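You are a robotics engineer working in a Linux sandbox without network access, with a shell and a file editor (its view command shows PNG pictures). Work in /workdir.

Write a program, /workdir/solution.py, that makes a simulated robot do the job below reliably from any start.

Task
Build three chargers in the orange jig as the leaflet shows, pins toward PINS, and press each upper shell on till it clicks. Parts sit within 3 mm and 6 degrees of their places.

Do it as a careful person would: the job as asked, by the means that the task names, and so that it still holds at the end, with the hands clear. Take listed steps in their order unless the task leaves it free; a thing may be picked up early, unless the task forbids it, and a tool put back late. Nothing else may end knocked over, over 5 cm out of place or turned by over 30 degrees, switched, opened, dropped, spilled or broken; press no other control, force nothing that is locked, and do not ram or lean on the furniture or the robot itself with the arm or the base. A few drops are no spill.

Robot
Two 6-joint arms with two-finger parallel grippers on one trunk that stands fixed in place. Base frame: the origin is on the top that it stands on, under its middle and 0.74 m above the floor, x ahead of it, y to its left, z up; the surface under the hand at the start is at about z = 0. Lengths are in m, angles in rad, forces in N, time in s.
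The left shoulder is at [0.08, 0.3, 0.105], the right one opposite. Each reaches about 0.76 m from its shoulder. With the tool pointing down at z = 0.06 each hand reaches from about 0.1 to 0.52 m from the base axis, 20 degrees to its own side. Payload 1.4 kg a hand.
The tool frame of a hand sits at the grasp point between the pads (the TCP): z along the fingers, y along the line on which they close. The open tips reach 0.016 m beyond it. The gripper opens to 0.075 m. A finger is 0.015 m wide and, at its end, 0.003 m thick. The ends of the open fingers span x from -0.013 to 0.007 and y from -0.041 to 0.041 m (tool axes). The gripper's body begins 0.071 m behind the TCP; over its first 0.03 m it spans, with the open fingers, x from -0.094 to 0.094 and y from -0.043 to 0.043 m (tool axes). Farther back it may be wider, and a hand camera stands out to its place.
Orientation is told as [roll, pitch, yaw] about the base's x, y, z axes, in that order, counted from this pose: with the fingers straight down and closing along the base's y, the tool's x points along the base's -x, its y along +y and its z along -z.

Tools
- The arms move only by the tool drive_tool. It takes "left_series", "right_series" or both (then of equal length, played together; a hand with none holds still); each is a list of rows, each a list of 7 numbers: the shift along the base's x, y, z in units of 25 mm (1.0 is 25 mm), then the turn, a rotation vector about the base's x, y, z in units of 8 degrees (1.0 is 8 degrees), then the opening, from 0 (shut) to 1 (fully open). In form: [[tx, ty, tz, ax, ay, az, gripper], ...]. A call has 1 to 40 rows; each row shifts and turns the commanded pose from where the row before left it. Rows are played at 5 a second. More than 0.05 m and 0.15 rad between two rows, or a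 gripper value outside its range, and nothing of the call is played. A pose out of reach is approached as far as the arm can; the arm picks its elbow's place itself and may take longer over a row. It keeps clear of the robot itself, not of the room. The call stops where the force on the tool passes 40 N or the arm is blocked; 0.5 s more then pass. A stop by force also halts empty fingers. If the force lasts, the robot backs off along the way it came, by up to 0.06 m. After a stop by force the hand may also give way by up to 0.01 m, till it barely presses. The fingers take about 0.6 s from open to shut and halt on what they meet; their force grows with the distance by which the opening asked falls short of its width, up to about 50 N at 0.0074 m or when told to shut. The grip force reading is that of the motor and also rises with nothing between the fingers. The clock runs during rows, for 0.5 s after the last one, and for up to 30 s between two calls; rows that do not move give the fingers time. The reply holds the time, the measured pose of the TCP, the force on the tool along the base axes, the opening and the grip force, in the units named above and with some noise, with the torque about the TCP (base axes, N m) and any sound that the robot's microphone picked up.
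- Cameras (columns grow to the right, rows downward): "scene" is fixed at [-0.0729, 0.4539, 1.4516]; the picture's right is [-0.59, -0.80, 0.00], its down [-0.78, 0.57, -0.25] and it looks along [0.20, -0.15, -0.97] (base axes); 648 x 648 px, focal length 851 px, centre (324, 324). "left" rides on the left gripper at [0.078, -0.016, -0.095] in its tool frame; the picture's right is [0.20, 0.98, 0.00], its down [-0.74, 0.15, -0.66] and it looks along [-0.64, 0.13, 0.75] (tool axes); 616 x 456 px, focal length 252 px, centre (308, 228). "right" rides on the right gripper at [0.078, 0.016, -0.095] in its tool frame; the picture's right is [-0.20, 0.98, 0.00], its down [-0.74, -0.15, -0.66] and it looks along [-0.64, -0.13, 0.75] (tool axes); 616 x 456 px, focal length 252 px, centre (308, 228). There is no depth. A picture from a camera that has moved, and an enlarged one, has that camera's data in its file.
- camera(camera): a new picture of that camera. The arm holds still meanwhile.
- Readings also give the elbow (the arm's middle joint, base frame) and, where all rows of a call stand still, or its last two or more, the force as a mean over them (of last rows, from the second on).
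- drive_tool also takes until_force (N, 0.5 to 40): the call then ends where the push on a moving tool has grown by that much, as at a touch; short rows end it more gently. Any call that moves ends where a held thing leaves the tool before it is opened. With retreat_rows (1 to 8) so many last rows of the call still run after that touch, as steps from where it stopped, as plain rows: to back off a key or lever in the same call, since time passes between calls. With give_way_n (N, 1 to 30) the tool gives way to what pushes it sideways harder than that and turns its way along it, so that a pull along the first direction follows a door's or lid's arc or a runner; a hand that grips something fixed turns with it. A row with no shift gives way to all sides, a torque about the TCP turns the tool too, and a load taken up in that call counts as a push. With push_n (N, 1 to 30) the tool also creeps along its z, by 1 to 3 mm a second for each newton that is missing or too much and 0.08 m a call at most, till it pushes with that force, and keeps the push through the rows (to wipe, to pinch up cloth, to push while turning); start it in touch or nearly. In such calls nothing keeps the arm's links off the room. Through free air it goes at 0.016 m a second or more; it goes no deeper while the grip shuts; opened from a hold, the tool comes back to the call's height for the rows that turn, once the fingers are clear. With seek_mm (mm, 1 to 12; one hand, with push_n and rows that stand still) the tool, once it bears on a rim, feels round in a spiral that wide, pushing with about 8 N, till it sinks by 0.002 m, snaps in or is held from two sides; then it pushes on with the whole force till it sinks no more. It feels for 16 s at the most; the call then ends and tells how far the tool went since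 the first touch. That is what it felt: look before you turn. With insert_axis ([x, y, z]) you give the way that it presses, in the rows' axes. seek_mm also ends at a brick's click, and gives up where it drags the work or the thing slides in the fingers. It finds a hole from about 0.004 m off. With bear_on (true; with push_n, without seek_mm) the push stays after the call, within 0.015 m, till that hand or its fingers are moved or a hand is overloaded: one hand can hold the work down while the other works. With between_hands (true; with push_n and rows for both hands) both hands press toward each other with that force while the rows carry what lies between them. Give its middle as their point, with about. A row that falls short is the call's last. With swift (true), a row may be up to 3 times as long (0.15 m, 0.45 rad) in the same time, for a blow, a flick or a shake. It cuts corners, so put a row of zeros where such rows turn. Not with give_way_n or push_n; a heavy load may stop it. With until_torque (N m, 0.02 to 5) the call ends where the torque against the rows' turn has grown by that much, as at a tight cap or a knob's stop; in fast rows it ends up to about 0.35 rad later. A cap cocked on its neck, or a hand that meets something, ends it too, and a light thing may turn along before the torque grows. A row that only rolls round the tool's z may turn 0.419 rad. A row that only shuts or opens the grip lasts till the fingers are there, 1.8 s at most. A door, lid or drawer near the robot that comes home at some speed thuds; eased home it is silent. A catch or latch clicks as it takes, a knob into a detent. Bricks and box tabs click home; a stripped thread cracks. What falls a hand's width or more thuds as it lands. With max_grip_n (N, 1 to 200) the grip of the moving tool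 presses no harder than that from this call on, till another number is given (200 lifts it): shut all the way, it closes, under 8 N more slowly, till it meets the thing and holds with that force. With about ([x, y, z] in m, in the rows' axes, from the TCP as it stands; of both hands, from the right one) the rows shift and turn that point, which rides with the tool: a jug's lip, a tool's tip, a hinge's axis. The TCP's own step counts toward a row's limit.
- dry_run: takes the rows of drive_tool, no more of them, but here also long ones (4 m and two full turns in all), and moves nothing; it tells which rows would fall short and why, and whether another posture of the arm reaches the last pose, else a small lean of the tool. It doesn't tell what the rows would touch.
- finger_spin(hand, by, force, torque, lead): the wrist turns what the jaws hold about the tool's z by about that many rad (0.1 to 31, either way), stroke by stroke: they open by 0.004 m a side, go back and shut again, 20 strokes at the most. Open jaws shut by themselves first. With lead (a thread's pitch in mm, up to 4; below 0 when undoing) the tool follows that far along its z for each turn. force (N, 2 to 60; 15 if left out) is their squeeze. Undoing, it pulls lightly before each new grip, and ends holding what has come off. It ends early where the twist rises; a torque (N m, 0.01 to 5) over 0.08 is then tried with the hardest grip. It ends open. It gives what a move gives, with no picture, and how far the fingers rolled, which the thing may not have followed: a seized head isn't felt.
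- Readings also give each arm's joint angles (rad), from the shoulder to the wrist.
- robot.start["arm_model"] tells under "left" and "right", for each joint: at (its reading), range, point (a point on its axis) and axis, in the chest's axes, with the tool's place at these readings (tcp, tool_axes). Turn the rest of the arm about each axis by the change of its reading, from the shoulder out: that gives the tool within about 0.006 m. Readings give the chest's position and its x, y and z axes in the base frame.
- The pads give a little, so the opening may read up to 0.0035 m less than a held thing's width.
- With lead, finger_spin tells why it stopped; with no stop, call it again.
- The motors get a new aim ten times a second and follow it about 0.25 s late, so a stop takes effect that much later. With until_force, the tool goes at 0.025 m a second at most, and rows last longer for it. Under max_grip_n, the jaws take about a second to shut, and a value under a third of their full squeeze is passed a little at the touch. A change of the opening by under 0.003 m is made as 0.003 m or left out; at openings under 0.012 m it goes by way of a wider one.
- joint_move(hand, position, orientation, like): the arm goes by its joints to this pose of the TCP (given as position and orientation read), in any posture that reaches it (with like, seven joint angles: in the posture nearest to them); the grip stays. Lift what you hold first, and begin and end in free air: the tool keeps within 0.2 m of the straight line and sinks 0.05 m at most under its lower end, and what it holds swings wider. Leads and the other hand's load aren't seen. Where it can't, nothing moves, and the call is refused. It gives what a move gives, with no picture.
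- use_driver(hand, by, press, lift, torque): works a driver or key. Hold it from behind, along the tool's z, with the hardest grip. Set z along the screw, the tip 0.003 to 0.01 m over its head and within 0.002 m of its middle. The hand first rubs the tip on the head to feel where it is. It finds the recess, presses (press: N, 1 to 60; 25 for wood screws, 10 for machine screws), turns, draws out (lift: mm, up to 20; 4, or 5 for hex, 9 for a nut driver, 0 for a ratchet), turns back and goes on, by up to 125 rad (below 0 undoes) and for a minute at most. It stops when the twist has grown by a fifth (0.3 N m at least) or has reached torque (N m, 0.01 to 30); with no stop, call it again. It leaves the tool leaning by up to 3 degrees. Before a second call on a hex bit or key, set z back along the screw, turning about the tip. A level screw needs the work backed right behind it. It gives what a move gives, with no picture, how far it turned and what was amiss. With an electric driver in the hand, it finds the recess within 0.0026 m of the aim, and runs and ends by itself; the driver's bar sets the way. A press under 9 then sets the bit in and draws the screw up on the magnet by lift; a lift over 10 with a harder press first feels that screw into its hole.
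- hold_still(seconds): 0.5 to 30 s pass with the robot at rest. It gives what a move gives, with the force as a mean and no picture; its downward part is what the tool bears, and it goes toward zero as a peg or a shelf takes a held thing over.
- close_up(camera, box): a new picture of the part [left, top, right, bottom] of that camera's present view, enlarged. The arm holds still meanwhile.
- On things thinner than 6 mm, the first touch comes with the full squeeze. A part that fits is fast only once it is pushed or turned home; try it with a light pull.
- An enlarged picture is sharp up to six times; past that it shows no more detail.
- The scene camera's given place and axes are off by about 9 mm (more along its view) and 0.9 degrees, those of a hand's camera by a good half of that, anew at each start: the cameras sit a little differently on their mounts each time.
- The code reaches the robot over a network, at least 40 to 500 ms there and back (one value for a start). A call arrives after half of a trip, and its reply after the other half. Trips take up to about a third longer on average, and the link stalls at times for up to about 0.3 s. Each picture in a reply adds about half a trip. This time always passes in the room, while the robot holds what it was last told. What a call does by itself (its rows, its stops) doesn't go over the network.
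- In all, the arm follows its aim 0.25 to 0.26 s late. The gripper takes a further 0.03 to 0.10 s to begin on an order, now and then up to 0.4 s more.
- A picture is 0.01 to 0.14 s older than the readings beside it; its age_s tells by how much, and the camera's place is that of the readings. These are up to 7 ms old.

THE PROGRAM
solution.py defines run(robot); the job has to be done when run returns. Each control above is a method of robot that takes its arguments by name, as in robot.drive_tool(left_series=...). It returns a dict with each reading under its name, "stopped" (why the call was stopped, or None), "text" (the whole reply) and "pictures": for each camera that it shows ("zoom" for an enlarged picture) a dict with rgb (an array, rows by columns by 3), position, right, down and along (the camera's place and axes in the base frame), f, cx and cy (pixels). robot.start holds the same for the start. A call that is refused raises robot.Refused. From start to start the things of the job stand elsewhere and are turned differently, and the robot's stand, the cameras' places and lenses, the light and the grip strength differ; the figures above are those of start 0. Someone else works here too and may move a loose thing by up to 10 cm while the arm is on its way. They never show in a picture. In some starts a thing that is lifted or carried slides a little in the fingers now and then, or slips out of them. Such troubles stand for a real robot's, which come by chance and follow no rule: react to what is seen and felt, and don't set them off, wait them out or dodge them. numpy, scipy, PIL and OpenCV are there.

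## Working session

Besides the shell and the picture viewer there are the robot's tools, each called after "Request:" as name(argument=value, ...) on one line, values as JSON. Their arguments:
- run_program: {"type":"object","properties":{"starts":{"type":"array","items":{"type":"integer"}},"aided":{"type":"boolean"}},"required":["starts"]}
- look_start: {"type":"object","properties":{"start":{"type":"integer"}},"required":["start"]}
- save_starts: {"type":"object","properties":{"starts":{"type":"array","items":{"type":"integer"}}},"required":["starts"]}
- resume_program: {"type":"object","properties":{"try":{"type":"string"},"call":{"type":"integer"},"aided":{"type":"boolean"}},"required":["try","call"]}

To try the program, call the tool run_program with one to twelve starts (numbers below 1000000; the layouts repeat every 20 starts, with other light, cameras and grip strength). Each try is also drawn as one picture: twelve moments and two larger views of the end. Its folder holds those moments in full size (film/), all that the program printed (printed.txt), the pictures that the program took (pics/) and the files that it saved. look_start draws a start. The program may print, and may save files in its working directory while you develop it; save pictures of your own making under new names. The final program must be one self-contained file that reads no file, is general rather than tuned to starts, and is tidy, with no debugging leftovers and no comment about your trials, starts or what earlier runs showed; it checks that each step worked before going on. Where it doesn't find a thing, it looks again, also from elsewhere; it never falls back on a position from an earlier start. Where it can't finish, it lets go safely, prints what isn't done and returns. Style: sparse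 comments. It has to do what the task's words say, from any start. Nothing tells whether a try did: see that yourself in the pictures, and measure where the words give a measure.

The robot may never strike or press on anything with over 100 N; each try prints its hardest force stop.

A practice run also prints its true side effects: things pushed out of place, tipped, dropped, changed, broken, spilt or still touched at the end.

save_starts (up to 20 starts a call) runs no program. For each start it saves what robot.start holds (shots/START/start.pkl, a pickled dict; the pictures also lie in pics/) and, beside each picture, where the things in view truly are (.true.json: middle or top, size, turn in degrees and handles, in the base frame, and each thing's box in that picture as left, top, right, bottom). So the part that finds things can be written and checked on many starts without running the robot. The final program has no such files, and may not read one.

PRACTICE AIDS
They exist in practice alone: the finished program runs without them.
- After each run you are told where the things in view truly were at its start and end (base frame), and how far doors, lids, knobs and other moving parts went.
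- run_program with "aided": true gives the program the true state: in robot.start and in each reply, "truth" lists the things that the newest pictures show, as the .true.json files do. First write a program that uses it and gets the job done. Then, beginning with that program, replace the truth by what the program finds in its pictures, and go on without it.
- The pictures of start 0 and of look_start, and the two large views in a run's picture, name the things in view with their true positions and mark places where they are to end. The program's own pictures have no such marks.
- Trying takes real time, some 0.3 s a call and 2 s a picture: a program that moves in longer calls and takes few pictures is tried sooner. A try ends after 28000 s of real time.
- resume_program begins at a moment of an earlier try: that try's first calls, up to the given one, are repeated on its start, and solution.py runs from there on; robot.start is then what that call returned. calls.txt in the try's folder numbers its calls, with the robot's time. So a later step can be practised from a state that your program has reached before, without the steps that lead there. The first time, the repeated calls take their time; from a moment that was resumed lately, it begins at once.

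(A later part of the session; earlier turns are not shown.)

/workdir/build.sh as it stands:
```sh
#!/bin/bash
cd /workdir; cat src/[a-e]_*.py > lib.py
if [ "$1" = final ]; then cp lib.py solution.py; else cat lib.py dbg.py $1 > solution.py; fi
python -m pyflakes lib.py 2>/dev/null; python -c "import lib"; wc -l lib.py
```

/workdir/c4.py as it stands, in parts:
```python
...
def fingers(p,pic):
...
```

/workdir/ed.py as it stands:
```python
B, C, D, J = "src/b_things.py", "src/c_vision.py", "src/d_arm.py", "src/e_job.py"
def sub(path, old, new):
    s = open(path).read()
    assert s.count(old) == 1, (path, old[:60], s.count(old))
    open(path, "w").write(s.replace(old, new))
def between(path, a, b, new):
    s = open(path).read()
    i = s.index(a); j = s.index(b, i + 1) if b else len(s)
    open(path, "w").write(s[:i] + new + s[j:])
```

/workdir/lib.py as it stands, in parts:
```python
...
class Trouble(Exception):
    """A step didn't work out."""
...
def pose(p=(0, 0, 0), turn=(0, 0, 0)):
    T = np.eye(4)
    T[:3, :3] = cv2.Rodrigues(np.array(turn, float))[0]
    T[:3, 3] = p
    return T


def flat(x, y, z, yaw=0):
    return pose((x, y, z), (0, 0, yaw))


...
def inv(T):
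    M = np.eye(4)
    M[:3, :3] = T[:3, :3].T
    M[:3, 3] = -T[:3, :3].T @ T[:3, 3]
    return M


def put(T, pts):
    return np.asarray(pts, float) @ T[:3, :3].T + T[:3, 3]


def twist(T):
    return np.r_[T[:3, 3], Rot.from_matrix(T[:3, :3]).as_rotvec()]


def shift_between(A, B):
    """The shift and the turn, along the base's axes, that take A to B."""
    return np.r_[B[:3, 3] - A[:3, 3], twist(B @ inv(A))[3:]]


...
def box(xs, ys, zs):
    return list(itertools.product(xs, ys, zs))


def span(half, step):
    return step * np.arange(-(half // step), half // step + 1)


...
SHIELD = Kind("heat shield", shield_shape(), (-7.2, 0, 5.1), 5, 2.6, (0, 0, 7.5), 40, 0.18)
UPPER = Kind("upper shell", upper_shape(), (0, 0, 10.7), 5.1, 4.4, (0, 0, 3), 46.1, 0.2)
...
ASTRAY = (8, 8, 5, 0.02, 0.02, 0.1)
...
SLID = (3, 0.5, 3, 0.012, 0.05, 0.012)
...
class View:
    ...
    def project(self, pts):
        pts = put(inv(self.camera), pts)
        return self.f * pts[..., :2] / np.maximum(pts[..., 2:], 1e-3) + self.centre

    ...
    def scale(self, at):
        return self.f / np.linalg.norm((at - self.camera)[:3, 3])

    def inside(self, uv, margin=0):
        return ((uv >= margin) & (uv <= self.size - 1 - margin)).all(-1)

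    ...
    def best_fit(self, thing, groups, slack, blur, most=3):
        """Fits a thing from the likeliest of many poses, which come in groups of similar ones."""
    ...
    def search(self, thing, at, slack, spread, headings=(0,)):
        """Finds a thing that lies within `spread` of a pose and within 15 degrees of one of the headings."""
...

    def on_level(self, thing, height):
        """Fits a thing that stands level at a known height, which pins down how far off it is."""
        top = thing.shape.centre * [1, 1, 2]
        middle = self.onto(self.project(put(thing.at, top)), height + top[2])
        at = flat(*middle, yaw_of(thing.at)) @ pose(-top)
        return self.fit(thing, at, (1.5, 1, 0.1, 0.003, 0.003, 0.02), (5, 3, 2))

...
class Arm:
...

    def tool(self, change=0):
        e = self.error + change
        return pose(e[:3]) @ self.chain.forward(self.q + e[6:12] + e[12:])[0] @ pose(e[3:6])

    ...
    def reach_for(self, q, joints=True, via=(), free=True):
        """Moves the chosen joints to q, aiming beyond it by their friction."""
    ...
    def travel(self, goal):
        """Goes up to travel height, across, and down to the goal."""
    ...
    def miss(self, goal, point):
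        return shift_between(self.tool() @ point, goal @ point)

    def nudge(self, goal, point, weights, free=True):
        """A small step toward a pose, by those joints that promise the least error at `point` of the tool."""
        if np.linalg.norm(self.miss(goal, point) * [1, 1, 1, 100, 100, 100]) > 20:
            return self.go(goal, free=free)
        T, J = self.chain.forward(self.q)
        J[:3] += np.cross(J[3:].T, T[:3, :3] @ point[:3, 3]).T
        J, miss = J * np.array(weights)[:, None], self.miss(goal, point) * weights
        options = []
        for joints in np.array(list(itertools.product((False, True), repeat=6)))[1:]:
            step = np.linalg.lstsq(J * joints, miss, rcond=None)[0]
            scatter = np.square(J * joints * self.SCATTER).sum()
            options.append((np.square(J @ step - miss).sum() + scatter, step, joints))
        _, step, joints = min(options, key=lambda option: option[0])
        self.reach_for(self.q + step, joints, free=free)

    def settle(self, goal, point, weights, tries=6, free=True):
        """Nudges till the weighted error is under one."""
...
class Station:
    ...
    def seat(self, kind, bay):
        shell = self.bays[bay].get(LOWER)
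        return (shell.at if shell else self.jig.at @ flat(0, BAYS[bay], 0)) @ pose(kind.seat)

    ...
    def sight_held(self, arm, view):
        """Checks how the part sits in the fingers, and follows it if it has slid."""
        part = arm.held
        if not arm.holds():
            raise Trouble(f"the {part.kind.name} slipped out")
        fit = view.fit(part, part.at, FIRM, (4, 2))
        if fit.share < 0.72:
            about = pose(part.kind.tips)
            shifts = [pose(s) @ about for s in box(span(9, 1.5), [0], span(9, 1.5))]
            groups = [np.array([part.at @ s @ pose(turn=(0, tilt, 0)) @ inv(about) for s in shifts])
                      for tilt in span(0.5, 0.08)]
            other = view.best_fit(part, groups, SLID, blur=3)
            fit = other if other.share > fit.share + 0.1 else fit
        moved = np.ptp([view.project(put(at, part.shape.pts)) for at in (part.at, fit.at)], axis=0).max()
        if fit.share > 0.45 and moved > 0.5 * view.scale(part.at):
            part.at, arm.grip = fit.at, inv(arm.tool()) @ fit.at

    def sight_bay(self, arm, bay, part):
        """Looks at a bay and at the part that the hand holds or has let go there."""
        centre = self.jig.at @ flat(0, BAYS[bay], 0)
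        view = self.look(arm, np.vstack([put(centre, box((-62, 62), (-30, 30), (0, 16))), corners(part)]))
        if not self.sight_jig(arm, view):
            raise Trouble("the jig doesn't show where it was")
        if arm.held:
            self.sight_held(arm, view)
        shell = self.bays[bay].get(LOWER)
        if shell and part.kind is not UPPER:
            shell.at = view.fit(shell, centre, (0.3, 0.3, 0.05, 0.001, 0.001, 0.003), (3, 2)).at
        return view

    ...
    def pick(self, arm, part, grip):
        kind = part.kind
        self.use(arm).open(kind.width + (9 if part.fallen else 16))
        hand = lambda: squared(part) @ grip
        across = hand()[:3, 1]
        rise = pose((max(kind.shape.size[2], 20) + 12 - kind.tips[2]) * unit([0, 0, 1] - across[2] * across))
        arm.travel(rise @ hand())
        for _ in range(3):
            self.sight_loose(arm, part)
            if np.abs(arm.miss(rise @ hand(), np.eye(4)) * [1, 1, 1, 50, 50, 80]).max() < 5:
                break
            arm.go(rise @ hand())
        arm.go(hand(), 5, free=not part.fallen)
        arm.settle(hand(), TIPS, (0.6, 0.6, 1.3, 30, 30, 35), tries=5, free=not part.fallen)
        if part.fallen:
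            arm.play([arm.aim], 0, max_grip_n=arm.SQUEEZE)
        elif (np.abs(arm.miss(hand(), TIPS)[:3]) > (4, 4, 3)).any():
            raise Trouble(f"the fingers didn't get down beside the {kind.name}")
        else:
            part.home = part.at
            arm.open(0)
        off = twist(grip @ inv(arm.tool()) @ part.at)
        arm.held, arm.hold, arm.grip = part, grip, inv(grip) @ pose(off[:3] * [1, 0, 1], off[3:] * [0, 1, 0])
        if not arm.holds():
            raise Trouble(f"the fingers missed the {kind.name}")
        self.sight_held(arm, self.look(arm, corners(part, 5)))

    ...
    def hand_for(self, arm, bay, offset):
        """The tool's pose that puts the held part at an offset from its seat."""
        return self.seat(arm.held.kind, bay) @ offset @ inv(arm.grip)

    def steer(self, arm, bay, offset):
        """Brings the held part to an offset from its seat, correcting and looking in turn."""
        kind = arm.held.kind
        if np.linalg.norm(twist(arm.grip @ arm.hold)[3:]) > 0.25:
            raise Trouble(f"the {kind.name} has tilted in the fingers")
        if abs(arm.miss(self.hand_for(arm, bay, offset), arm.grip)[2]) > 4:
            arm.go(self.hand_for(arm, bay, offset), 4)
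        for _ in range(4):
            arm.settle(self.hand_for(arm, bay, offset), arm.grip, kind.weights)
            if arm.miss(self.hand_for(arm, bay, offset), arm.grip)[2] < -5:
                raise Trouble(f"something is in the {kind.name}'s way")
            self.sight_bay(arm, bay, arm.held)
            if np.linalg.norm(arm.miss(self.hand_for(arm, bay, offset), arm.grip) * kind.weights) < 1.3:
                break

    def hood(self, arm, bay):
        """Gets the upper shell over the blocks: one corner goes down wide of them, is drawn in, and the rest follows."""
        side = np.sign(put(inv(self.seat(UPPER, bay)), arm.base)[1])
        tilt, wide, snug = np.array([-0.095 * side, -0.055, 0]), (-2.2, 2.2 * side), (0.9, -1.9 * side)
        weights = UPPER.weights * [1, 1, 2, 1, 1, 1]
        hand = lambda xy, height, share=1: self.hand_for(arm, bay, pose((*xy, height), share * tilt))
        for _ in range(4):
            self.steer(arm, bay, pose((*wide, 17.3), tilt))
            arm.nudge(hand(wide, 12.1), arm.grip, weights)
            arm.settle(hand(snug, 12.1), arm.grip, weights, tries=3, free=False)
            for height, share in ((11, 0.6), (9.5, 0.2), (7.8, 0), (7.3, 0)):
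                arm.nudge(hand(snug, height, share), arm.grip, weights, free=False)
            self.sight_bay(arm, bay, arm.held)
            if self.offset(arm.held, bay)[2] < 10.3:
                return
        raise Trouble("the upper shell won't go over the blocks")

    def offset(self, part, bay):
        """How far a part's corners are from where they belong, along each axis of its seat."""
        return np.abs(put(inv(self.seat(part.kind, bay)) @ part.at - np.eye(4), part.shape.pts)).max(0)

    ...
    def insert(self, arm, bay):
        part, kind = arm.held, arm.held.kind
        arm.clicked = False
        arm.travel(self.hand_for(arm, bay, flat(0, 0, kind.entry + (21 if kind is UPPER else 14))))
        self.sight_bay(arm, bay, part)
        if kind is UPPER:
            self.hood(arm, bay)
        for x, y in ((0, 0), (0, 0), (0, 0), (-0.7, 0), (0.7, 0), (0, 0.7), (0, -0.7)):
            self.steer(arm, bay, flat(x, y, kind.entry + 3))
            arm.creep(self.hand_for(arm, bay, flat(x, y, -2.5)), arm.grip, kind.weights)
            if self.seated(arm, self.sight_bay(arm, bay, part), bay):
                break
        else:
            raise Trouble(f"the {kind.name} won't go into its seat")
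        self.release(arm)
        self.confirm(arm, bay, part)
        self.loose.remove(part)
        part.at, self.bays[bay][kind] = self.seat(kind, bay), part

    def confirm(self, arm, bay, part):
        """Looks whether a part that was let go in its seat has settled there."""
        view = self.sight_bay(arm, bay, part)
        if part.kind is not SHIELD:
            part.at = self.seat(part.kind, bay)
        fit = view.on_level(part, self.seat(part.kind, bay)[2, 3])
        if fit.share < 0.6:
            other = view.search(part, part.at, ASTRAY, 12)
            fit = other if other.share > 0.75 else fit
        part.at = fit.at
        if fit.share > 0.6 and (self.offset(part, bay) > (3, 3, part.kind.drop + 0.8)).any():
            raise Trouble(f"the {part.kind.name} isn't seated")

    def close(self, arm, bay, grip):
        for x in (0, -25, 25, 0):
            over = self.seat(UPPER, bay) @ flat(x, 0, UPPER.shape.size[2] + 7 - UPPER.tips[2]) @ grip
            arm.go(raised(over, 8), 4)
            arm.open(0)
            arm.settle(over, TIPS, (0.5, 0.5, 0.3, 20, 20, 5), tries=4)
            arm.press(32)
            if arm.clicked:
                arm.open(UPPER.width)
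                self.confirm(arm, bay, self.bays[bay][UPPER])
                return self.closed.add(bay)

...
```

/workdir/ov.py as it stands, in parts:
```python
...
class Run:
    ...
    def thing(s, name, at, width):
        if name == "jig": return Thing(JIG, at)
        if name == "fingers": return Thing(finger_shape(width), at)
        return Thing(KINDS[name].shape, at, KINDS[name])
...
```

```bash
cd /workdir; cat > tmp/e40.py <<'EOF'
from ed import *
sub(D, """        _, step, joints = min(options, key=lambda option: option[0])
        self.reach_for(self.q + step, joints, free=free)
""", """        _, step, joints = min(options, key=lambda option: option[0])
        rest = shift_between(self.tool(np.pad(step, 6)) @ point, goal @ point) * weights
        self.reach_for(self.q + step + np.linalg.lstsq(J * joints, rest, rcond=None)[0], joints, free=free)
""")
sub(D, """    def tool(self, change=0):
""", """    def regrip(self, at, play=(9, 1, 9, 0.03, 1, 0.015)):
        \"\"\"Notes where the held part is, as far as the fingers, which keep it square, allow for that.\"\"\"
        off = twist(self.hold @ inv(self.tool()) @ at).clip(np.negative(play), play)
        self.grip = inv(self.hold) @ pose(off[:3], off[3:])
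        self.held.at = self.tool() @ self.grip

    def tool(self, change=0):
""".replace("(9, 1, 9,", "(20, 1.2, 20,"))
sub(C, """    def inside(self, uv, margin=0):
""", """    def gap(self, thing, A, B):
        \"\"\"How far a thing at one pose shows from itself at another, across the line of sight.\"\"\"
        return np.ptp([self.project(put(at, thing.shape.pts)) for at in (A, B)], axis=0).max() / self.scale(A)

    def inside(self, uv, margin=0):
""")
sub(C, """    def on_level(self, thing, height):
""", """    def slid(self, part, spread, tilt):
        \"\"\"Fits a part that may have slid and pitched between the fingers.\"\"\"
        about = pose(part.kind.tips)
        shifts = [pose(s) @ about for s in box(span(spread, 1.5), [0], span(spread, 1.5))]
        groups = [np.array([part.at @ s @ pose(turn=(0, t, 0)) @ inv(about) for s in shifts]) for t in span(tilt, 0.08)]
        return self.best_fit(part, groups, SLID, blur=3)

    def on_level(self, thing, height):
""")
between(J, """        if fit.share < 0.72:
            about = pose""", """    def sight_bay(""", """        for spread, tilt in ((3, 0.1), (9, 0.5)):
            if fit.share < 0.72:
                other = view.slid(part, spread, tilt)
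                way = np.linalg.norm(twist(inv(fit.at) @ other.at) * [1, 1, 1, 35, 35, 35])
                if other.share > fit.share + min(0.1 + 0.025 * way, 0.25) and other.count > 0.6 * fit.count:
                    fit = other
        if fit.share > 0.45 and view.gap(part, part.at, fit.at) > 0.5:
            arm.regrip(fit.at)

""")
sub(J, """        off = twist(grip @ inv(arm.tool()) @ part.at)
        arm.held, arm.hold, arm.grip = part, grip, inv(grip) @ pose(off[:3] * [1, 0, 1], off[3:] * [0, 1, 0])
""", """        arm.held, arm.hold = part, grip
        arm.regrip(part.at, play=(20, 0, 20, 0, 1, 0))
""")
sub(J, """                part.at, arm.grip = fit.at, inv(arm.tool()) @ fit.at
        x, y, _""", """                arm.regrip(fit.at)
        x, y, _""")
sub(J, "arm.grip)[2] < -5:", "arm.grip)[2] < -4:")
sub(J, "UPPER.weights * [1, 1, 2, 1, 1, 1]", "UPPER.weights * [1, 1, 2, 1, 2.2, 1]")
between(J, """        arm.travel(self.hand_for(arm, bay, flat(0, 0, kind.entry + (21""", """            self.steer(arm, bay, flat(x, y, kind.entry + 3))""",
"""        high = flat(0, 0, kind.entry + (21 if kind is UPPER else 14))
        for move in (arm.travel, arm.go):
            move(self.hand_for(arm, bay, high))
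            self.sight_bay(arm, bay, part)
            if np.linalg.norm(arm.miss(self.hand_for(arm, bay, high), arm.grip)[:3]) < 5:
                break
        for x, y in [(-0.5, 0)] * 3 + [(-1.2, 0), (0.2, 0), (-0.5, 0.7), (-0.5, -0.7)]:
            if kind is UPPER and (self.offset(part, bay) > (3, 3, 10.3)).any():
                self.hood(arm, bay)
""")
between(J, """        view = self.sight_bay(arm, bay, part)
        if part.kind is not SHIELD:""", """    def close(""", """        view, seat = self.sight_bay(arm, bay, part), self.seat(part.kind, bay)
        if part.kind is not SHIELD:
            part.at = seat
        fit = view.on_level(part, seat[2, 3])
        if fit.share < 0.6:
            other = view.search(part, part.at, ASTRAY, 12)
            fit = other if other.share > 0.75 else fit
        part.at = fit.at
        off = (self.offset(part, bay) > (3, 3, part.kind.drop + 0.8)).any()
        if off and fit.share > 0.6 and view.gap(part, seat, fit.at) > 2:
            raise Trouble(f"the {part.kind.name} isn't seated")

""")
EOF
PYTHONPATH=. python tmp/e40.py && ./build.sh && diff <(cat src_027/*.py) lib.py
```

```text
1384 lib.py
336a337,340
>     def gap(self, thing, A, B):
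>         """How far a thing at one pose shows from itself at another, across the line of sight."""
>         return np.ptp([self.project(put(at, thing.shape.pts)) for at in (A, B)], axis=0).max() / self.scale(A)
> 
502a507,513
>     def slid(self, part, spread, tilt):
>         """Fits a part that may have slid and pitched between the fingers."""
>         about = pose(part.kind.tips)
>         shifts = [pose(s) @ about for s in box(span(spread, 1.5), [0], span(spread, 1.5))]
>         groups = [np.array([part.at @ s @ pose(turn=(0, t, 0)) @ inv(about) for s in shifts]) for t in span(tilt, 0.08)]
>         return self.best_fit(part, groups, SLID, blur=3)
> 
651a663,668
>     def regrip(self, at, play=(20, 1.2, 20, 0.03, 1, 0.015)):
>         """Notes where the held part is, as far as the fingers, which keep it square, allow for that."""
>         off = twist(self.hold @ inv(self.tool()) @ at).clip(np.negative(play), play)
>         self.grip = inv(self.hold) @ pose(off[:3], off[3:])
>         self.held.at = self.tool() @ self.grip
> 
816c833,834
<         self.reach_for(self.q + step, joints, free=free)
---
>         rest = shift_between(self.tool(np.pad(step, 6)) @ point, goal @ point) * weights
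>         self.reach_for(self.q + step + np.linalg.lstsq(J * joints, rest, rcond=None)[0], joints, free=free)
1063,1072c1081,1088
<         if fit.share < 0.72:
<             about = pose(part.kind.tips)
<             shifts = [pose(s) @ about for s in box(span(9, 1.5), [0], span(9, 1.5))]
<             groups = [np.array([part.at @ s @ pose(turn=(0, tilt, 0)) @ inv(about) for s in shifts])
<                       for tilt in span(0.5, 0.08)]
<             other = view.best_fit(part, groups, SLID, blur=3)
<             fit = other if other.share > fit.share + 0.1 else fit
<         moved = np.ptp([view.project(put(at, part.shape.pts)) for at in (part.at, fit.at)], axis=0).max()
<         if fit.share > 0.45 and moved > 0.5 * view.scale(part.at):
<             part.at, arm.grip = fit.at, inv(arm.tool()) @ fit.at
---
>         for spread, tilt in ((3, 0.1), (9, 0.5)):
>             if fit.share < 0.72:
>                 other = view.slid(part, spread, tilt)
>                 way = np.linalg.norm(twist(inv(fit.at) @ other.at) * [1, 1, 1, 35, 35, 35])
>                 if other.share > fit.share + min(0.1 + 0.025 * way, 0.25) and other.count > 0.6 * fit.count:
>                     fit = other
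>         if fit.share > 0.45 and view.gap(part, part.at, fit.at) > 0.5:
>             arm.regrip(fit.at)
1176,1177c1192,1193
<         off = twist(grip @ inv(arm.tool()) @ part.at)
<         arm.held, arm.hold, arm.grip = part, grip, inv(grip) @ pose(off[:3] * [1, 0, 1], off[3:] * [0, 1, 0])
---
>         arm.held, arm.hold = part, grip
>         arm.regrip(part.at, play=(20, 0, 20, 0, 1, 0))
1209c1225
<             if arm.miss(self.hand_for(arm, bay, offset), arm.grip)[2] < -5:
---
>             if arm.miss(self.hand_for(arm, bay, offset), arm.grip)[2] < -4:
1219c1235
<         weights = UPPER.weights * [1, 1, 2, 1, 1, 1]
---
>         weights = UPPER.weights * [1, 1, 2, 1, 2.2, 1]
1245c1261
<                 part.at, arm.grip = fit.at, inv(arm.tool()) @ fit.at
---
>                 arm.regrip(fit.at)
1252,1256c1268,1276
<         arm.travel(self.hand_for(arm, bay, flat(0, 0, kind.entry + (21 if kind is UPPER else 14))))
<         self.sight_bay(arm, bay, part)
<         if kind is UPPER:
<             self.hood(arm, bay)
<         for x, y in ((0, 0), (0, 0), (0, 0), (-0.7, 0), (0.7, 0), (0, 0.7), (0, -0.7)):
---
>         high = flat(0, 0, kind.entry + (21 if kind is UPPER else 14))
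>         for move in (arm.travel, arm.go):
>             move(self.hand_for(arm, bay, high))
>             self.sight_bay(arm, bay, part)
>             if np.linalg.norm(arm.miss(self.hand_for(arm, bay, high), arm.grip)[:3]) < 5:
>                 break
>         for x, y in [(-0.5, 0)] * 3 + [(-1.2, 0), (0.2, 0), (-0.5, 0.7), (-0.5, -0.7)]:
>             if kind is UPPER and (self.offset(part, bay) > (3, 3, 10.3)).any():
>                 self.hood(arm, bay)
1270c1290
<         view = self.sight_bay(arm, bay, part)
---
>         view, seat = self.sight_bay(arm, bay, part), self.seat(part.kind, bay)
1272,1273c1292,1293
<             part.at = self.seat(part.kind, bay)
<         fit = view.on_level(part, self.seat(part.kind, bay)[2, 3])
---
>             part.at = seat
>         fit = view.on_level(part, seat[2, 3])
1278c1298,1299
<         if fit.share > 0.6 and (self.offset(part, bay) > (3, 3, part.kind.drop + 0.8)).any():
---
>         off = (self.offset(part, bay) > (3, 3, part.kind.drop + 0.8)).any()
>         if off and fit.share > 0.6 and view.gap(part, seat, fit.at) > 2:
```

Request:
run_program(starts=[68,73,74,75,76,77,78,79,80,81,82,83])

```text
start 68: the program ran to its end; ended at 1528 s after 1054 calls; force stops 0; side effects: none; picture: runs/028_start68/film.png
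truly, at the start (base frame, m): lower shell middle [0.222, 0.354, 0.009], turned -98.0 degrees; charger board middle [0.338, 0.338, 0.013], turned -98.0 degrees; pin block middle [0.29, -0.038, 0.014], turned -87.0 degrees; port block middle [0.408, 0.329, 0.014], turned -98.0 degrees; heat shield middle [0.355, -0.034, 0.013], turned -87.0 degrees; lower shell middle [0.232, 0.43, 0.009], turned -98.0 degrees; charger board middle [0.349, 0.414, 0.013], turned -98.0 degrees; pin block middle [0.294, -0.114, 0.014], turned -87.0 degrees; port block middle [0.419, 0.404, 0.014], turned -98.0 degrees; heat shield middle [0.36, -0.11, 0.013], turned -87.0 degrees; lower shell middle [0.242, 0.505, 0.009], turned -98.0 degrees; charger board middle [0.359, 0.489, 0.013], turned -98.0 degrees; pin block middle [0.299, -0.19, 0.014], turned -87.0 degrees; port block middle [0.429, 0.48, 0.014], turned -98.0 degrees; heat shield middle [0.364, -0.186, 0.013], turned -87.0 degrees; upper shell middle [0.186, -0.044, 0.013], turned -87.0 degrees
truly, at the end (base frame, m): lower shell middle [0.305, 0.072, 0.017], turned -90.0 degrees; pin block middle [0.361, 0.229, 0.024], turned -90.0 degrees; port block middle [0.256, 0.072, 0.024], turned -90.0 degrees; lower shell middle [0.305, 0.15, 0.017], turned -90.0 degrees; charger board middle [0.304, 0.15, 0.023], turned -90.0 degrees; pin block middle [0.361, 0.149, 0.024], turned -90.0 degrees; lower shell middle [0.305, 0.228, 0.017], turned -90.0 degrees; charger board middle [0.306, 0.229, 0.023], turned -90.0 degrees; pin block middle [0.361, 0.072, 0.024], turned -90.0 degrees; port block middle [0.256, 0.15, 0.024], turned -90.0 degrees; upper shell middle [0.305, 0.228, 0.031], turned -90.0 degrees; upper shell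 middle [0.305, 0.15, 0.031], turned -90.0 degrees; upper shell middle [0.305, 0.072, 0.031], turned -90.0 degrees; black kitting tray middle [0.306, 0.42, 0.005], turned -98.0 degrees; load stick middle [0.263, 0.692, 0.033], turned 90.0 degrees; load stick middle [0.314, 0.692, 0.033], turned 90.0 degrees
the board isn't where it was; trying again
the board isn't where it was; trying again
the pin block isn't where it was; trying again
the port block isn't where it was; trying again
the port block isn't where it was; trying again
the heat shield won't go into its seat; trying again
the upper shell isn't where it was; trying again
the upper shell won't go over the blocks; trying again
charger 1: done
charger 2: done
charger 3: done
real 2802 s, cpu 80 s

start 73: the program ran to its end; ended at 1301 s after 746 calls; force stops 0; side effects: none; picture: runs/028_start73/film.png
truly, at the start (base frame, m): lower shell middle [0.246, 0.229, 0.009], turned -82.0 degrees; charger board middle [0.363, 0.246, 0.013], turned -82.0 degrees; pin block middle [0.318, -0.15, 0.014], turned -77.0 degrees; port block middle [0.433, 0.256, 0.014], turned -82.0 degrees; heat shield middle [0.382, -0.136, 0.013], turned -77.0 degrees; lower shell middle [0.235, 0.304, 0.009], turned -82.0 degrees; charger board middle [0.352, 0.321, 0.013], turned -82.0 degrees; pin block middle [0.335, -0.224, 0.014], turned -77.0 degrees; port block middle [0.421, 0.332, 0.014], turned -82.0 degrees; heat shield middle [0.399, -0.21, 0.013], turned -77.0 degrees; lower shell middle [0.224, 0.379, 0.009], turned -82.0 degrees; charger board middle [0.34, 0.396, 0.013], turned -82.0 degrees; pin block middle [0.352, -0.299, 0.014], turned -77.0 degrees; port block middle [0.41,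 0.407, 0.014], turned -82.0 degrees; heat shield middle [0.416, -0.284, 0.013], turned -77.0 degrees; upper shell middle [0.216, -0.174, 0.013], turned -77.0 degrees
truly, at the end (base frame, m): charger board middle [0.305, -0.028, 0.023], turned -90.0 degrees; pin block middle [0.361, 0.128, 0.024], turned -90.0 degrees; port block middle [0.257, -0.028, 0.024], turned -90.0 degrees; lower shell middle [0.305, 0.05, 0.017], turned -90.0 degrees; charger board middle [0.305, 0.05, 0.023], turned -90.0 degrees; pin block middle [0.361, 0.05, 0.024], turned -90.0 degrees; port block middle [0.257, 0.05, 0.024], turned -90.0 degrees; lower shell middle [0.305, 0.128, 0.017], turned -90.0 degrees; charger board middle [0.305, 0.128, 0.023], turned -90.0 degrees; pin block middle [0.361, -0.027, 0.024], turned -90.0 degrees; port block middle [0.257, 0.128, 0.024], turned -90.0 degrees; upper shell middle [0.305, 0.128, 0.031], turned -90.0 degrees; upper shell middle [0.305, 0.05, 0.031], turned -90.0 degrees; upper shell middle [0.305, -0.028, 0.031], turned -90.0 degrees; load stick middle [0.263, 0.592, 0.033], turned 90.0 degrees; load stick middle [0.314, 0.592, 0.033], turned 90.0 degrees
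charger 1: done
charger 2: done
charger 3: done
real 2266 s, cpu 48 s

start 74: the program ran to its end; ended at 1269 s after 820 calls; force stops 0; side effects: none; picture: runs/028_start74/film.png
truly, at the start (base frame, m): lower shell middle [0.212, 0.401, 0.009], turned -99.0 degrees; charger board middle [0.329, 0.383, 0.013], turned -99.0 degrees; pin block middle [0.366, -0.099, 0.014], turned -88.0 degrees; port block middle [0.399, 0.372, 0.014], turned -99.0 degrees; heat shield middle [0.432, -0.097, 0.013], turned -88.0 degrees; lower shell middle [0.224, 0.476, 0.009], turned -99.0 degrees; charger board middle [0.341, 0.458, 0.013], turned -99.0 degrees; pin block middle [0.369, -0.175, 0.014], turned -88.0 degrees; port block middle [0.41, 0.447, 0.014], turned -99.0 degrees; heat shield middle [0.435, -0.173, 0.013], turned -88.0 degrees; lower shell middle [0.236, 0.551, 0.009], turned -99.0 degrees; charger board middle [0.352, 0.533, 0.013], turned -99.0 degrees; pin block middle [0.372, -0.251, 0.014], turned -88.0 degrees; port block middle [0.422, 0.522, 0.014], turned -99.0 degrees; heat shield middle [0.438, -0.248, 0.013], turned -88.0 degrees; upper shell middle [0.262, -0.103, 0.013], turned -88.0 degrees
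truly, at the end (base frame, m): lower shell middle [0.305, 0.072, 0.017], turned -90.0 degrees; pin block middle [0.361, 0.15, 0.024], turned -90.0 degrees; port block middle [0.257, 0.072, 0.024], turned -90.0 degrees; lower shell middle [0.305, 0.15, 0.017], turned -90.0 degrees; charger board middle [0.304, 0.15, 0.023], turned -91.0 degrees; port block middle [0.256, 0.15, 0.024], turned -89.0 degrees; heat shield middle [0.296, 0.15, 0.026], turned -90.0 degrees; lower shell middle [0.305, 0.228, 0.017], turned -90.0 degrees; pin block middle [0.361, 0.073, 0.024], turned -90.0 degrees; port block middle [0.258, 0.228, 0.024], turned -90.0 degrees; upper shell middle [0.305, 0.228, 0.031], turned -90.0 degrees; upper shell middle [0.305, 0.15, 0.031], turned -90.0 degrees; upper shell middle [0.305, 0.072, 0.031], turned -90.0 degrees; black kitting tray middle [0.298, 0.465, 0.005], turned -99.0 degrees; grey kitting tray middle [0.34, -0.176, 0.005], turned -88.0 degrees; load stick middle [0.365, 0.692, 0.033], turned 90.0 degrees
the pin block isn't where it was; trying again
charger 1: done
charger 2: done
charger 3: done
real 2251 s, cpu 70 s

start 75: the program ran to its end; ended at 922 s after 645 calls; force stops 0; side effects: none; picture: runs/028_start75/film.png
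truly, at the start (base frame, m): lower shell middle [0.211, 0.452, 0.009], turned -83.0 degrees; charger board middle [0.329, 0.466, 0.013], turned -83.0 degrees; pin block middle [0.292, 0.027, 0.014], turned -107.0 degrees; port block middle [0.399, 0.475, 0.014], turned -83.0 degrees; heat shield middle [0.354, 0.007, 0.013], turned -107.0 degrees; lower shell middle [0.202, 0.527, 0.009], turned -83.0 degrees; charger board middle [0.319, 0.541, 0.013], turned -83.0 degrees; pin block middle [0.269, -0.046, 0.014], turned -107.0 degrees; port block middle [0.389, 0.55, 0.014], turned -83.0 degrees; heat shield middle [0.332, -0.066, 0.013], turned -107.0 degrees; lower shell middle [0.193, 0.603, 0.009], turned -83.0 degrees; charger board middle [0.31, 0.617, 0.013], turned -83.0 degrees; pin block middle [0.246, -0.118, 0.014], turned -107.0 degrees; port block middle [0.38, 0.625, 0.014], turned -83.0 degrees; heat shield middle [0.309, -0.138, 0.013], turned -107.0 degrees; upper shell middle [0.192, 0.058, 0.013], turned -107.0 degrees
truly, at the end (base frame, m): lower shell middle [0.305, 0.172, 0.017], turned -90.0 degrees; charger board middle [0.305, 0.171, 0.023], turned -90.0 degrees; port block middle [0.257, 0.171, 0.024], turned -90.0 degrees; heat shield middle [0.297, 0.329, 0.026], turned -90.0 degrees; lower shell middle [0.305, 0.25, 0.017], turned -90.0 degrees; charger board middle [0.306, 0.249, 0.023], turned -90.0 degrees; pin block middle [0.361, 0.249, 0.024], turned -90.0 degrees; port block middle [0.257, 0.25, 0.024], turned -90.0 degrees; heat shield middle [0.298, 0.249, 0.026], turned -90.0 degrees; lower shell middle [0.305, 0.328, 0.017], turned -90.0 degrees; charger board middle [0.305, 0.328, 0.023], turned -90.0 degrees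; pin block middle [0.36, 0.171, 0.024], turned -90.0 degrees; heat shield middle [0.297, 0.171, 0.026], turned -90.0 degrees; upper shell middle [0.305, 0.328, 0.031], turned -90.0 degrees; upper shell middle [0.305, 0.25, 0.031], turned -90.0 degrees; upper shell middle [0.305, 0.172, 0.031], turned -90.0 degrees
charger 1: done
charger 2: done
charger 3: done
real 1769 s, cpu 47 s

start 76: the program ran to its end; ended at 874 s after 617 calls; force stops 0; side effects: none; picture: runs/028_start76/film.png
truly, at the start (base frame, m): lower shell middle [0.248, 0.436, 0.009], turned -61.0 degrees; charger board middle [0.352, 0.493, 0.013], turned -61.0 degrees; pin block middle [0.349, 0.061, 0.014], turned -86.0 degrees; port block middle [0.414, 0.526, 0.014], turned -61.0 degrees; heat shield middle [0.414, 0.066, 0.013], turned -86.0 degrees; lower shell middle [0.212, 0.503, 0.009], turned -61.0 degrees; charger board middle [0.315, 0.559, 0.013], turned -61.0 degrees; pin block middle [0.355, -0.014, 0.014], turned -86.0 degrees; port block middle [0.377, 0.593, 0.014], turned -61.0 degrees; heat shield middle [0.42, -0.009, 0.013], turned -86.0 degrees; lower shell middle [0.175, 0.569, 0.009], turned -61.0 degrees; charger board middle [0.279, 0.626, 0.013], turned -61.0 degrees; pin block middle [0.361, -0.09, 0.014], turned -86.0 degrees; port block middle [0.341, 0.66, 0.014], turned -61.0 degrees; heat shield middle [0.426, -0.085, 0.013], turned -86.0 degrees; upper shell middle [0.245, 0.053, 0.013], turned -86.0 degrees
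truly, at the end (base frame, m): lower shell middle [0.305, 0.172, 0.017], turned -90.0 degrees; charger board middle [0.305, 0.172, 0.023], turned -90.0 degrees; pin block middle [0.361, 0.328, 0.024], turned -90.0 degrees; port block middle [0.256, 0.172, 0.024], turned -90.0 degrees; lower shell middle [0.305, 0.25, 0.017], turned -90.0 degrees; charger board middle [0.305, 0.25, 0.023], turned -90.0 degrees; pin block middle [0.361, 0.251, 0.024], turned -90.0 degrees; port block middle [0.257, 0.25, 0.024], turned -89.0 degrees; lower shell middle [0.305, 0.328, 0.017], turned -90.0 degrees; pin block middle [0.361, 0.172, 0.024], turned -90.0 degrees; port block middle [0.257, 0.329, 0.024], turned -90.0 degrees; upper shell middle [0.305, 0.328, 0.031], turned -90.0 degrees; upper shell middle [0.305, 0.25, 0.031], turned -90.0 degrees; upper shell middle [0.305, 0.172, 0.031], turned -90.0 degrees; black kitting tray middle [0.277, 0.539, 0.005], turned -61.0 degrees; load stick middle [0.263, 0.792, 0.033], turned 90.0 degrees
the heat shield isn't where it was; trying again
charger 1: done
charger 2: done
charger 3: done
real 1678 s, cpu 52 s

start 77: the program ran to its end; ended at 1805 s after 1691 calls; force stops 0; side effects: none; picture: runs/028_start77/film.png
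truly, at the start (base frame, m): lower shell middle [0.211, 0.366, 0.009], turned -105.0 degrees; charger board middle [0.325, 0.335, 0.013], turned -105.0 degrees; pin block middle [0.387, -0.115, 0.014], turned -86.0 degrees; port block middle [0.393, 0.316, 0.014], turned -105.0 degrees; heat shield middle [0.452, -0.111, 0.013], turned -86.0 degrees; lower shell middle [0.231, 0.439, 0.009], turned -105.0 degrees; charger board middle [0.345, 0.408, 0.013], turned -105.0 degrees; pin block middle [0.392, -0.191, 0.014], turned -86.0 degrees; port block middle [0.413, 0.39, 0.014], turned -105.0 degrees; heat shield middle [0.457, -0.186, 0.013], turned -86.0 degrees; lower shell middle [0.251, 0.512, 0.009], turned -105.0 degrees; charger board middle [0.365, 0.481, 0.013], turned -105.0 degrees; pin block middle [0.397, -0.266, 0.014], turned -86.0 degrees; port block middle [0.433, 0.463, 0.014], turned -105.0 degrees; heat shield middle [0.462, -0.262, 0.013], turned -86.0 degrees; upper shell middle [0.283, -0.121, 0.013], turned -86.0 degrees
truly, at the end (base frame, m): lower shell middle [0.211, 0.366, 0.009], turned -105.0 degrees; charger board middle [0.325, 0.335, 0.013], turned -105.0 degrees; pin block middle [0.387, -0.115, 0.014], turned -86.0 degrees; port block middle [0.393, 0.316, 0.014], turned -105.0 degrees; heat shield middle [0.452, -0.111, 0.013], turned -86.0 degrees; lower shell middle [0.231, 0.439, 0.009], turned -105.0 degrees; charger board middle [0.345, 0.408, 0.013], turned -105.0 degrees; pin block middle [0.392, -0.191, 0.014], turned -86.0 degrees; port block middle [0.413, 0.39, 0.014], turned -105.0 degrees; heat shield middle [0.457, -0.186, 0.013], turned -86.0 degrees; lower shell middle [0.251, 0.512, 0.009], turned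 -105.0 degrees; charger board middle [0.365, 0.481, 0.013], turned -105.0 degrees; port block middle [0.433, 0.463, 0.014], turned -105.0 degrees; heat shield middle [0.462, -0.262, 0.013], turned -86.0 degrees; upper shell middle [0.283, -0.121, 0.013], turned -86.0 degrees; upper shell middle [0.288, -0.197, 0.013], turned -86.0 degrees
no way was found to bring the lower shell within reach; trying again
no way was found to bring the lower shell within reach; trying again
no way was found to bring the lower shell within reach; trying again
no way was found to bring the lower shell within reach; trying again
no way was found to bring the lower shell within reach; trying again
no way was found to bring the lower shell within reach; trying again
no way was found to bring the lower shell within reach; trying again
no way was found to bring the lower shell within reach; trying again
no way was found to bring the lower shell within reach; trying again
no way was found to bring the lower shell within reach; trying again
no way was found to bring the lower shell within reach; trying again
no way was found to bring the lower shell within reach; trying again
no way was found to bring the lower shell within reach; trying again
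no way was found to bring the lower shell within reach; trying again
not every lower shell is in its place
charger 1: not done, it lacks its lower shell, board, pin block, port block, heat shield, upper shell, click
charger 2: not done, it lacks its lower shell, board, pin block, port block, heat shield, upper shell, click
charger 3: not done, it lacks its lower shell, board, pin block, port block, heat shield, upper shell, click
real 2924 s, cpu 511 s

start 78: the program ran to its end; ended at 1007 s after 784 calls; force stops 0; side effects: none; picture: runs/028_start78/film.png
truly, at the start (base frame, m): lower shell middle [0.282, 0.222, 0.009], turned -77.0 degrees; charger board middle [0.397, 0.248, 0.013], turned -77.0 degrees; pin block middle [0.362, -0.234, 0.014], turned -102.0 degrees; port block middle [0.466, 0.263, 0.014], turned -77.0 degrees; heat shield middle [0.426, -0.248, 0.013], turned -102.0 degrees; lower shell middle [0.266, 0.297, 0.009], turned -77.0 degrees; charger board middle [0.381, 0.322, 0.013], turned -77.0 degrees; pin block middle [0.346, -0.309, 0.014], turned -102.0 degrees; port block middle [0.45, 0.337, 0.014], turned -77.0 degrees; heat shield middle [0.41, -0.323, 0.013], turned -102.0 degrees; lower shell middle [0.249, 0.371, 0.009], turned -77.0 degrees; charger board middle [0.364, 0.396, 0.013], turned -77.0 degrees; pin block middle [0.33, -0.383, 0.014], turned -102.0 degrees; port block middle [0.433, 0.412, 0.014], turned -77.0 degrees; heat shield middle [0.393, -0.397, 0.013], turned -102.0 degrees; upper shell middle [0.26, -0.212, 0.013], turned -102.0 degrees
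truly, at the end (base frame, m): lower shell middle [0.305, -0.078, 0.017], turned -90.0 degrees; port block middle [0.256, -0.077, 0.024], turned -90.0 degrees; lower shell middle [0.305, 0.0, 0.017], turned -90.0 degrees; pin block middle [0.361, 0.0, 0.024], turned -90.0 degrees; port block middle [0.257, 0.0, 0.024], turned -90.0 degrees; lower shell middle [0.305, 0.078, 0.017], turned -90.0 degrees; charger board middle [0.304, 0.078, 0.023], turned -90.0 degrees; pin block middle [0.361, -0.078, 0.024], turned -90.0 degrees; port block middle [0.257, 0.078, 0.024], turned -89.0 degrees; upper shell middle [0.305, 0.078, 0.031], turned -90.0 degrees; upper shell middle [0.305, 0.0, 0.031], turned -90.0 degrees; upper shell middle [0.305, -0.078, 0.031], turned -90.0 degrees; load stick middle [0.263, 0.542, 0.033], turned 90.0 degrees; load stick middle [0.314, 0.542, 0.033], turned 90.0 degrees; load stick middle [0.365, 0.542, 0.033], turned 90.0 degrees; black kitting tray middle [0.339, 0.313, 0.005], turned -77.0 degrees
charger 1: done
charger 2: done
charger 3: done
real 2011 s, cpu 45 s

start 79: the program ran to its end; ended at 1163 s after 721 calls; force stops 0; side effects: none; picture: runs/028_start79/film.png
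truly, at the start (base frame, m): lower shell middle [0.234, 0.225, 0.009], turned -102.0 degrees; charger board middle [0.349, 0.201, 0.013], turned -102.0 degrees; pin block middle [0.344, -0.271, 0.014], turned -76.0 degrees; port block middle [0.418, 0.187, 0.014], turned -102.0 degrees; heat shield middle [0.407, -0.254, 0.013], turned -76.0 degrees; lower shell middle [0.249, 0.3, 0.009], turned -102.0 degrees; charger board middle [0.365, 0.276, 0.013], turned -102.0 degrees; pin block middle [0.363, -0.344, 0.014], turned -76.0 degrees; port block middle [0.434, 0.261, 0.014], turned -102.0 degrees; heat shield middle [0.426, -0.328, 0.013], turned -76.0 degrees; lower shell middle [0.265, 0.374, 0.009], turned -102.0 degrees; charger board middle [0.38, 0.35, 0.013], turned -102.0 degrees; pin block middle [0.382, -0.418, 0.014], turned -76.0 degrees; port block middle [0.449, 0.335, 0.014], turned -102.0 degrees; heat shield middle [0.445, -0.402, 0.013], turned -76.0 degrees; upper shell middle [0.243, -0.297, 0.013], turned -76.0 degrees
truly, at the end (base frame, m): lower shell middle [0.305, -0.128, 0.017], turned -90.0 degrees; pin block middle [0.361, 0.029, 0.024], turned -90.0 degrees; lower shell middle [0.305, -0.05, 0.017], turned -90.0 degrees; pin block middle [0.361, -0.049, 0.024], turned -90.0 degrees; lower shell middle [0.305, 0.028, 0.017], turned -90.0 degrees; pin block middle [0.361, -0.128, 0.024], turned -90.0 degrees; upper shell middle [0.305, -0.05, 0.031], turned -90.0 degrees; upper shell middle [0.305, 0.028, 0.031], turned -90.0 degrees; upper shell middle [0.305, -0.128, 0.031], turned -90.0 degrees; load stick middle [0.263, 0.492, 0.033], turned 90.0 degrees; load stick middle [0.314, 0.492, 0.033], turned 90.0 degrees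; load stick middle [0.263, 0.549, 0.033], turned 90.0 degrees; load stick middle [0.314, 0.549, 0.033], turned 90.0 degrees; load stick middle [0.365, 0.492, 0.033], turned 90.0 degrees; load holder middle [0.34, 0.52, 0.007], turned -90.0 degrees; black kitting tray middle [0.323, 0.284, 0.005], turned -102.0 degrees
the upper shell isn't seated; trying again
charger 1: done
charger 2: done
charger 3: done
real 2147 s, cpu 53 s

start 80: the program ran to its end; ended at 1184 s after 805 calls; force stops 0; side effects: none; picture: runs/028_start80/film.png
truly, at the start (base frame, m): lower shell middle [0.164, 0.524, 0.009], turned -107.0 degrees; charger board middle [0.277, 0.491, 0.013], turned -107.0 degrees; pin block middle [0.378, 0.016, 0.014], turned -88.0 degrees; port block middle [0.345, 0.471, 0.014], turned -107.0 degrees; heat shield middle [0.444, 0.018, 0.013], turned -88.0 degrees; lower shell middle [0.185, 0.597, 0.009], turned -107.0 degrees; charger board middle [0.299, 0.564, 0.013], turned -107.0 degrees; pin block middle [0.381, -0.06, 0.014], turned -88.0 degrees; port block middle [0.366, 0.543, 0.014], turned -107.0 degrees; heat shield middle [0.446, -0.058, 0.013], turned -88.0 degrees; lower shell middle [0.207, 0.67, 0.009], turned -107.0 degrees; charger board middle [0.32, 0.636, 0.013], turned -107.0 degrees; pin block middle [0.383, -0.136, 0.014], turned -88.0 degrees; port block middle [0.388, 0.616, 0.014], turned -107.0 degrees; heat shield middle [0.449, -0.134, 0.013], turned -88.0 degrees; upper shell middle [0.274, 0.012, 0.013], turned -88.0 degrees
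truly, at the end (base frame, m): lower shell middle [0.305, 0.172, 0.017], turned -90.0 degrees; charger board middle [0.304, 0.171, 0.023], turned -90.0 degrees; port block middle [0.257, 0.172, 0.024], turned -90.0 degrees; lower shell middle [0.305, 0.25, 0.017], turned -90.0 degrees; heat shield middle [0.297, 0.172, 0.026], turned -90.0 degrees; lower shell middle [0.305, 0.328, 0.017], turned -90.0 degrees; pin block middle [0.36, 0.172, 0.024], turned -90.0 degrees; port block middle [0.257, 0.25, 0.024], turned -90.0 degrees; upper shell middle [0.305, 0.328, 0.031], turned -90.0 degrees; upper shell middle [0.305, 0.25, 0.031], turned -90.0 degrees; upper shell middle [0.305, 0.172, 0.031], turned -90.0 degrees; black kitting tray middle [0.257, 0.576, 0.005], turned -107.0 degrees; load stick middle [0.263, 0.792, 0.033], turned 90.0 degrees; load stick middle [0.314, 0.792, 0.033], turned 90.0 degrees; load stick middle [0.365, 0.792, 0.033], turned 90.0 degrees; load stick middle [0.263, 0.849, 0.033], turned 90.0 degrees
the fingers didn't get down beside the heat shield; trying again
the upper shell won't go over the blocks; trying again
charger 1: done
charger 2: done
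charger 3: done
real 2219 s, cpu 52 s

start 81: the program ran to its end; ended at 1342 s after 823 calls; force stops 0; side effects: none; picture: runs/028_start81/film.png
truly, at the start (base frame, m): lower shell middle [0.275, 0.479, 0.009], turned -92.0 degrees; charger board middle [0.393, 0.474, 0.013], turned -92.0 degrees; pin block middle [0.351, -0.014, 0.014], turned -113.0 degrees; port block middle [0.463, 0.471, 0.014], turned -92.0 degrees; heat shield middle [0.411, -0.039, 0.013], turned -113.0 degrees; lower shell middle [0.278, 0.555, 0.009], turned -92.0 degrees; charger board middle [0.396, 0.55, 0.013], turned -92.0 degrees; pin block middle [0.321, -0.084, 0.014], turned -113.0 degrees; port block middle [0.466, 0.547, 0.014], turned -92.0 degrees; heat shield middle [0.381, -0.109, 0.013], turned -113.0 degrees; lower shell middle [0.281, 0.631, 0.009], turned -92.0 degrees; charger board middle [0.399, 0.626, 0.013], turned -92.0 degrees; pin block middle [0.291, -0.154, 0.014], turned -113.0 degrees; port block middle [0.469, 0.623, 0.014], turned -92.0 degrees; heat shield middle [0.352, -0.179, 0.013], turned -113.0 degrees; upper shell middle [0.255, 0.027, 0.013], turned -113.0 degrees
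truly, at the end (base frame, m): lower shell middle [0.305, 0.172, 0.017], turned -90.0 degrees; charger board middle [0.306, 0.172, 0.023], turned -90.0 degrees; pin block middle [0.361, 0.328, 0.024], turned -90.0 degrees; port block middle [0.258, 0.172, 0.024], turned -90.0 degrees; heat shield middle [0.298, 0.171, 0.026], turned -90.0 degrees; lower shell middle [0.305, 0.25, 0.017], turned -90.0 degrees; charger board middle [0.305, 0.25, 0.023], turned -90.0 degrees; pin block middle [0.36, 0.25, 0.024], turned -90.0 degrees; port block middle [0.256, 0.25, 0.024], turned -90.0 degrees; heat shield middle [0.296, 0.25, 0.026], turned -90.0 degrees; lower shell middle [0.305, 0.328, 0.017], turned -90.0 degrees; charger board middle [0.305, 0.329, 0.023], turned -90.0 degrees; pin block middle [0.362, 0.171, 0.024], turned -90.0 degrees; port block middle [0.257, 0.328, 0.024], turned -90.0 degrees; heat shield middle [0.297, 0.329, 0.026], turned -90.0 degrees; upper shell middle [0.305, 0.328, 0.031], turned -90.0 degrees
the heat shield isn't where it was; trying again
charger 1: done
charger 2: done
charger 3: done
real 2403 s, cpu 57 s

start 82: the program ran to its end; ended at 1303 s after 1165 calls; force stops 0; side effects: none; picture: runs/028_start82/film.png
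truly, at the start (base frame, m): lower shell middle [0.186, 0.48, 0.009], turned -95.0 degrees; charger board middle [0.304, 0.47, 0.013], turned -95.0 degrees; pin block middle [0.292, 0.01, 0.014], turned -88.0 degrees; port block middle [0.374, 0.465, 0.014], turned -95.0 degrees; heat shield middle [0.358, 0.012, 0.013], turned -88.0 degrees; lower shell middle [0.192, 0.556, 0.009], turned -95.0 degrees; charger board middle [0.31, 0.546, 0.013], turned -95.0 degrees; pin block middle [0.295, -0.066, 0.014], turned -88.0 degrees; port block middle [0.38, 0.54, 0.014], turned -95.0 degrees; heat shield middle [0.36, -0.064, 0.013], turned -88.0 degrees; lower shell middle [0.199, 0.632, 0.009], turned -95.0 degrees; charger board middle [0.316, 0.622, 0.013], turned -95.0 degrees; pin block middle [0.297, -0.142, 0.014], turned -88.0 degrees; port block middle [0.387, 0.616, 0.014], turned -95.0 degrees; heat shield middle [0.362, -0.14, 0.013], turned -88.0 degrees; upper shell middle [0.188, 0.006, 0.013], turned -88.0 degrees
truly, at the end (base frame, m): lower shell middle [0.305, 0.172, 0.017], turned -90.0 degrees; charger board middle [0.305, 0.171, 0.023], turned -90.0 degrees; pin block middle [0.361, 0.328, 0.024], turned -91.0 degrees; port block middle [0.257, 0.171, 0.024], turned -91.0 degrees; heat shield middle [0.358, 0.012, 0.013], turned -88.0 degrees; lower shell middle [0.305, 0.25, 0.017], turned -90.0 degrees; charger board middle [0.305, 0.251, 0.023], turned -90.0 degrees; pin block middle [0.362, 0.25, 0.024], turned -90.0 degrees; port block middle [0.258, 0.251, 0.024], turned -90.0 degrees; heat shield middle [0.36, -0.064, 0.013], turned -88.0 degrees; lower shell middle [0.305, 0.328, 0.017], turned -90.0 degrees; charger board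 middle [0.305, 0.328, 0.023], turned -90.0 degrees; pin block middle [0.362, 0.172, 0.024], turned -90.0 degrees; port block middle [0.338, 0.392, 0.007], turned 35.0 degrees; heat shield middle [0.362, -0.14, 0.013], turned -88.0 degrees; upper shell middle [0.188, 0.006, 0.013], turned -88.0 degrees
the pin block isn't where it was; trying again
something is in the port block's way; trying again
the left arm fell short
the port block isn't where it was; trying again
the port block isn't where it was; trying again
the port block isn't where it was; trying again
the port block isn't where it was; trying again
the port block isn't where it was; trying again
the port block isn't where it was; trying again
the port block isn't where it was; trying again
the port block isn't where it was; trying again
no way was found to bring the port block within reach; trying again
no way was found to bring the port block within reach; trying again
no way was found to bring the port block within reach; trying again
not every port block is in its place
charger 1: not done, it lacks its port block, heat shield, upper shell, click
charger 2: not done, it lacks its heat shield, upper shell, click
charger 3: not done, it lacks its heat shield, upper shell, click
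real 2360 s, cpu 126 s

start 83: the program ran to its end; ended at 1264 s after 707 calls; force stops 0; side effects: none; picture: runs/028_start83/film.png
truly, at the start (base frame, m): lower shell middle [0.245, 0.472, 0.009], turned -103.0 degrees; charger board middle [0.36, 0.445, 0.013], turned -103.0 degrees; pin block middle [0.278, 0.033, 0.014], turned -71.0 degrees; port block middle [0.429, 0.429, 0.014], turned -103.0 degrees; heat shield middle [0.34, 0.054, 0.013], turned -71.0 degrees; lower shell middle [0.262, 0.546, 0.009], turned -103.0 degrees; charger board middle [0.377, 0.519, 0.013], turned -103.0 degrees; pin block middle [0.302, -0.039, 0.014], turned -71.0 degrees; port block middle [0.446, 0.503, 0.014], turned -103.0 degrees; heat shield middle [0.365, -0.018, 0.013], turned -71.0 degrees; lower shell middle [0.28, 0.62, 0.009], turned -103.0 degrees; charger board middle [0.395, 0.593, 0.013], turned -103.0 degrees; pin block middle [0.327, -0.111, 0.014], turned -71.0 degrees; port block middle [0.464, 0.577, 0.014], turned -103.0 degrees; heat shield middle [0.389, -0.09, 0.013], turned -71.0 degrees; upper shell middle [0.179, 0.0, 0.013], turned -71.0 degrees
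truly, at the end (base frame, m): lower shell middle [0.305, 0.172, 0.017], turned -90.0 degrees; charger board middle [0.305, 0.171, 0.023], turned -90.0 degrees; port block middle [0.257, 0.171, 0.024], turned -90.0 degrees; lower shell middle [0.305, 0.25, 0.017], turned -90.0 degrees; port block middle [0.257, 0.25, 0.024], turned -90.0 degrees; lower shell middle [0.305, 0.328, 0.017], turned -90.0 degrees; pin block middle [0.361, 0.171, 0.024], turned -90.0 degrees; port block middle [0.257, 0.328, 0.024], turned -90.0 degrees; heat shield middle [0.299, 0.171, 0.026], turned -90.0 degrees; upper shell middle [0.305, 0.328, 0.031], turned -90.0 degrees; upper shell middle [0.305, 0.25, 0.031], turned -90.0 degrees; upper shell middle [0.305, 0.172, 0.031], turned -90.0 degrees; black kitting tray middle [0.335, 0.529, 0.005], turned -103.0 degrees; load stick middle [0.263, 0.792, 0.033], turned 90.0 degrees; load stick middle [0.314, 0.792, 0.033], turned 90.0 degrees; load stick middle [0.365, 0.792, 0.033], turned 90.0 degrees
the board isn't where it was; trying again
charger 1: done
charger 2: done
charger 3: done
real 2252 s, cpu 66 s
```

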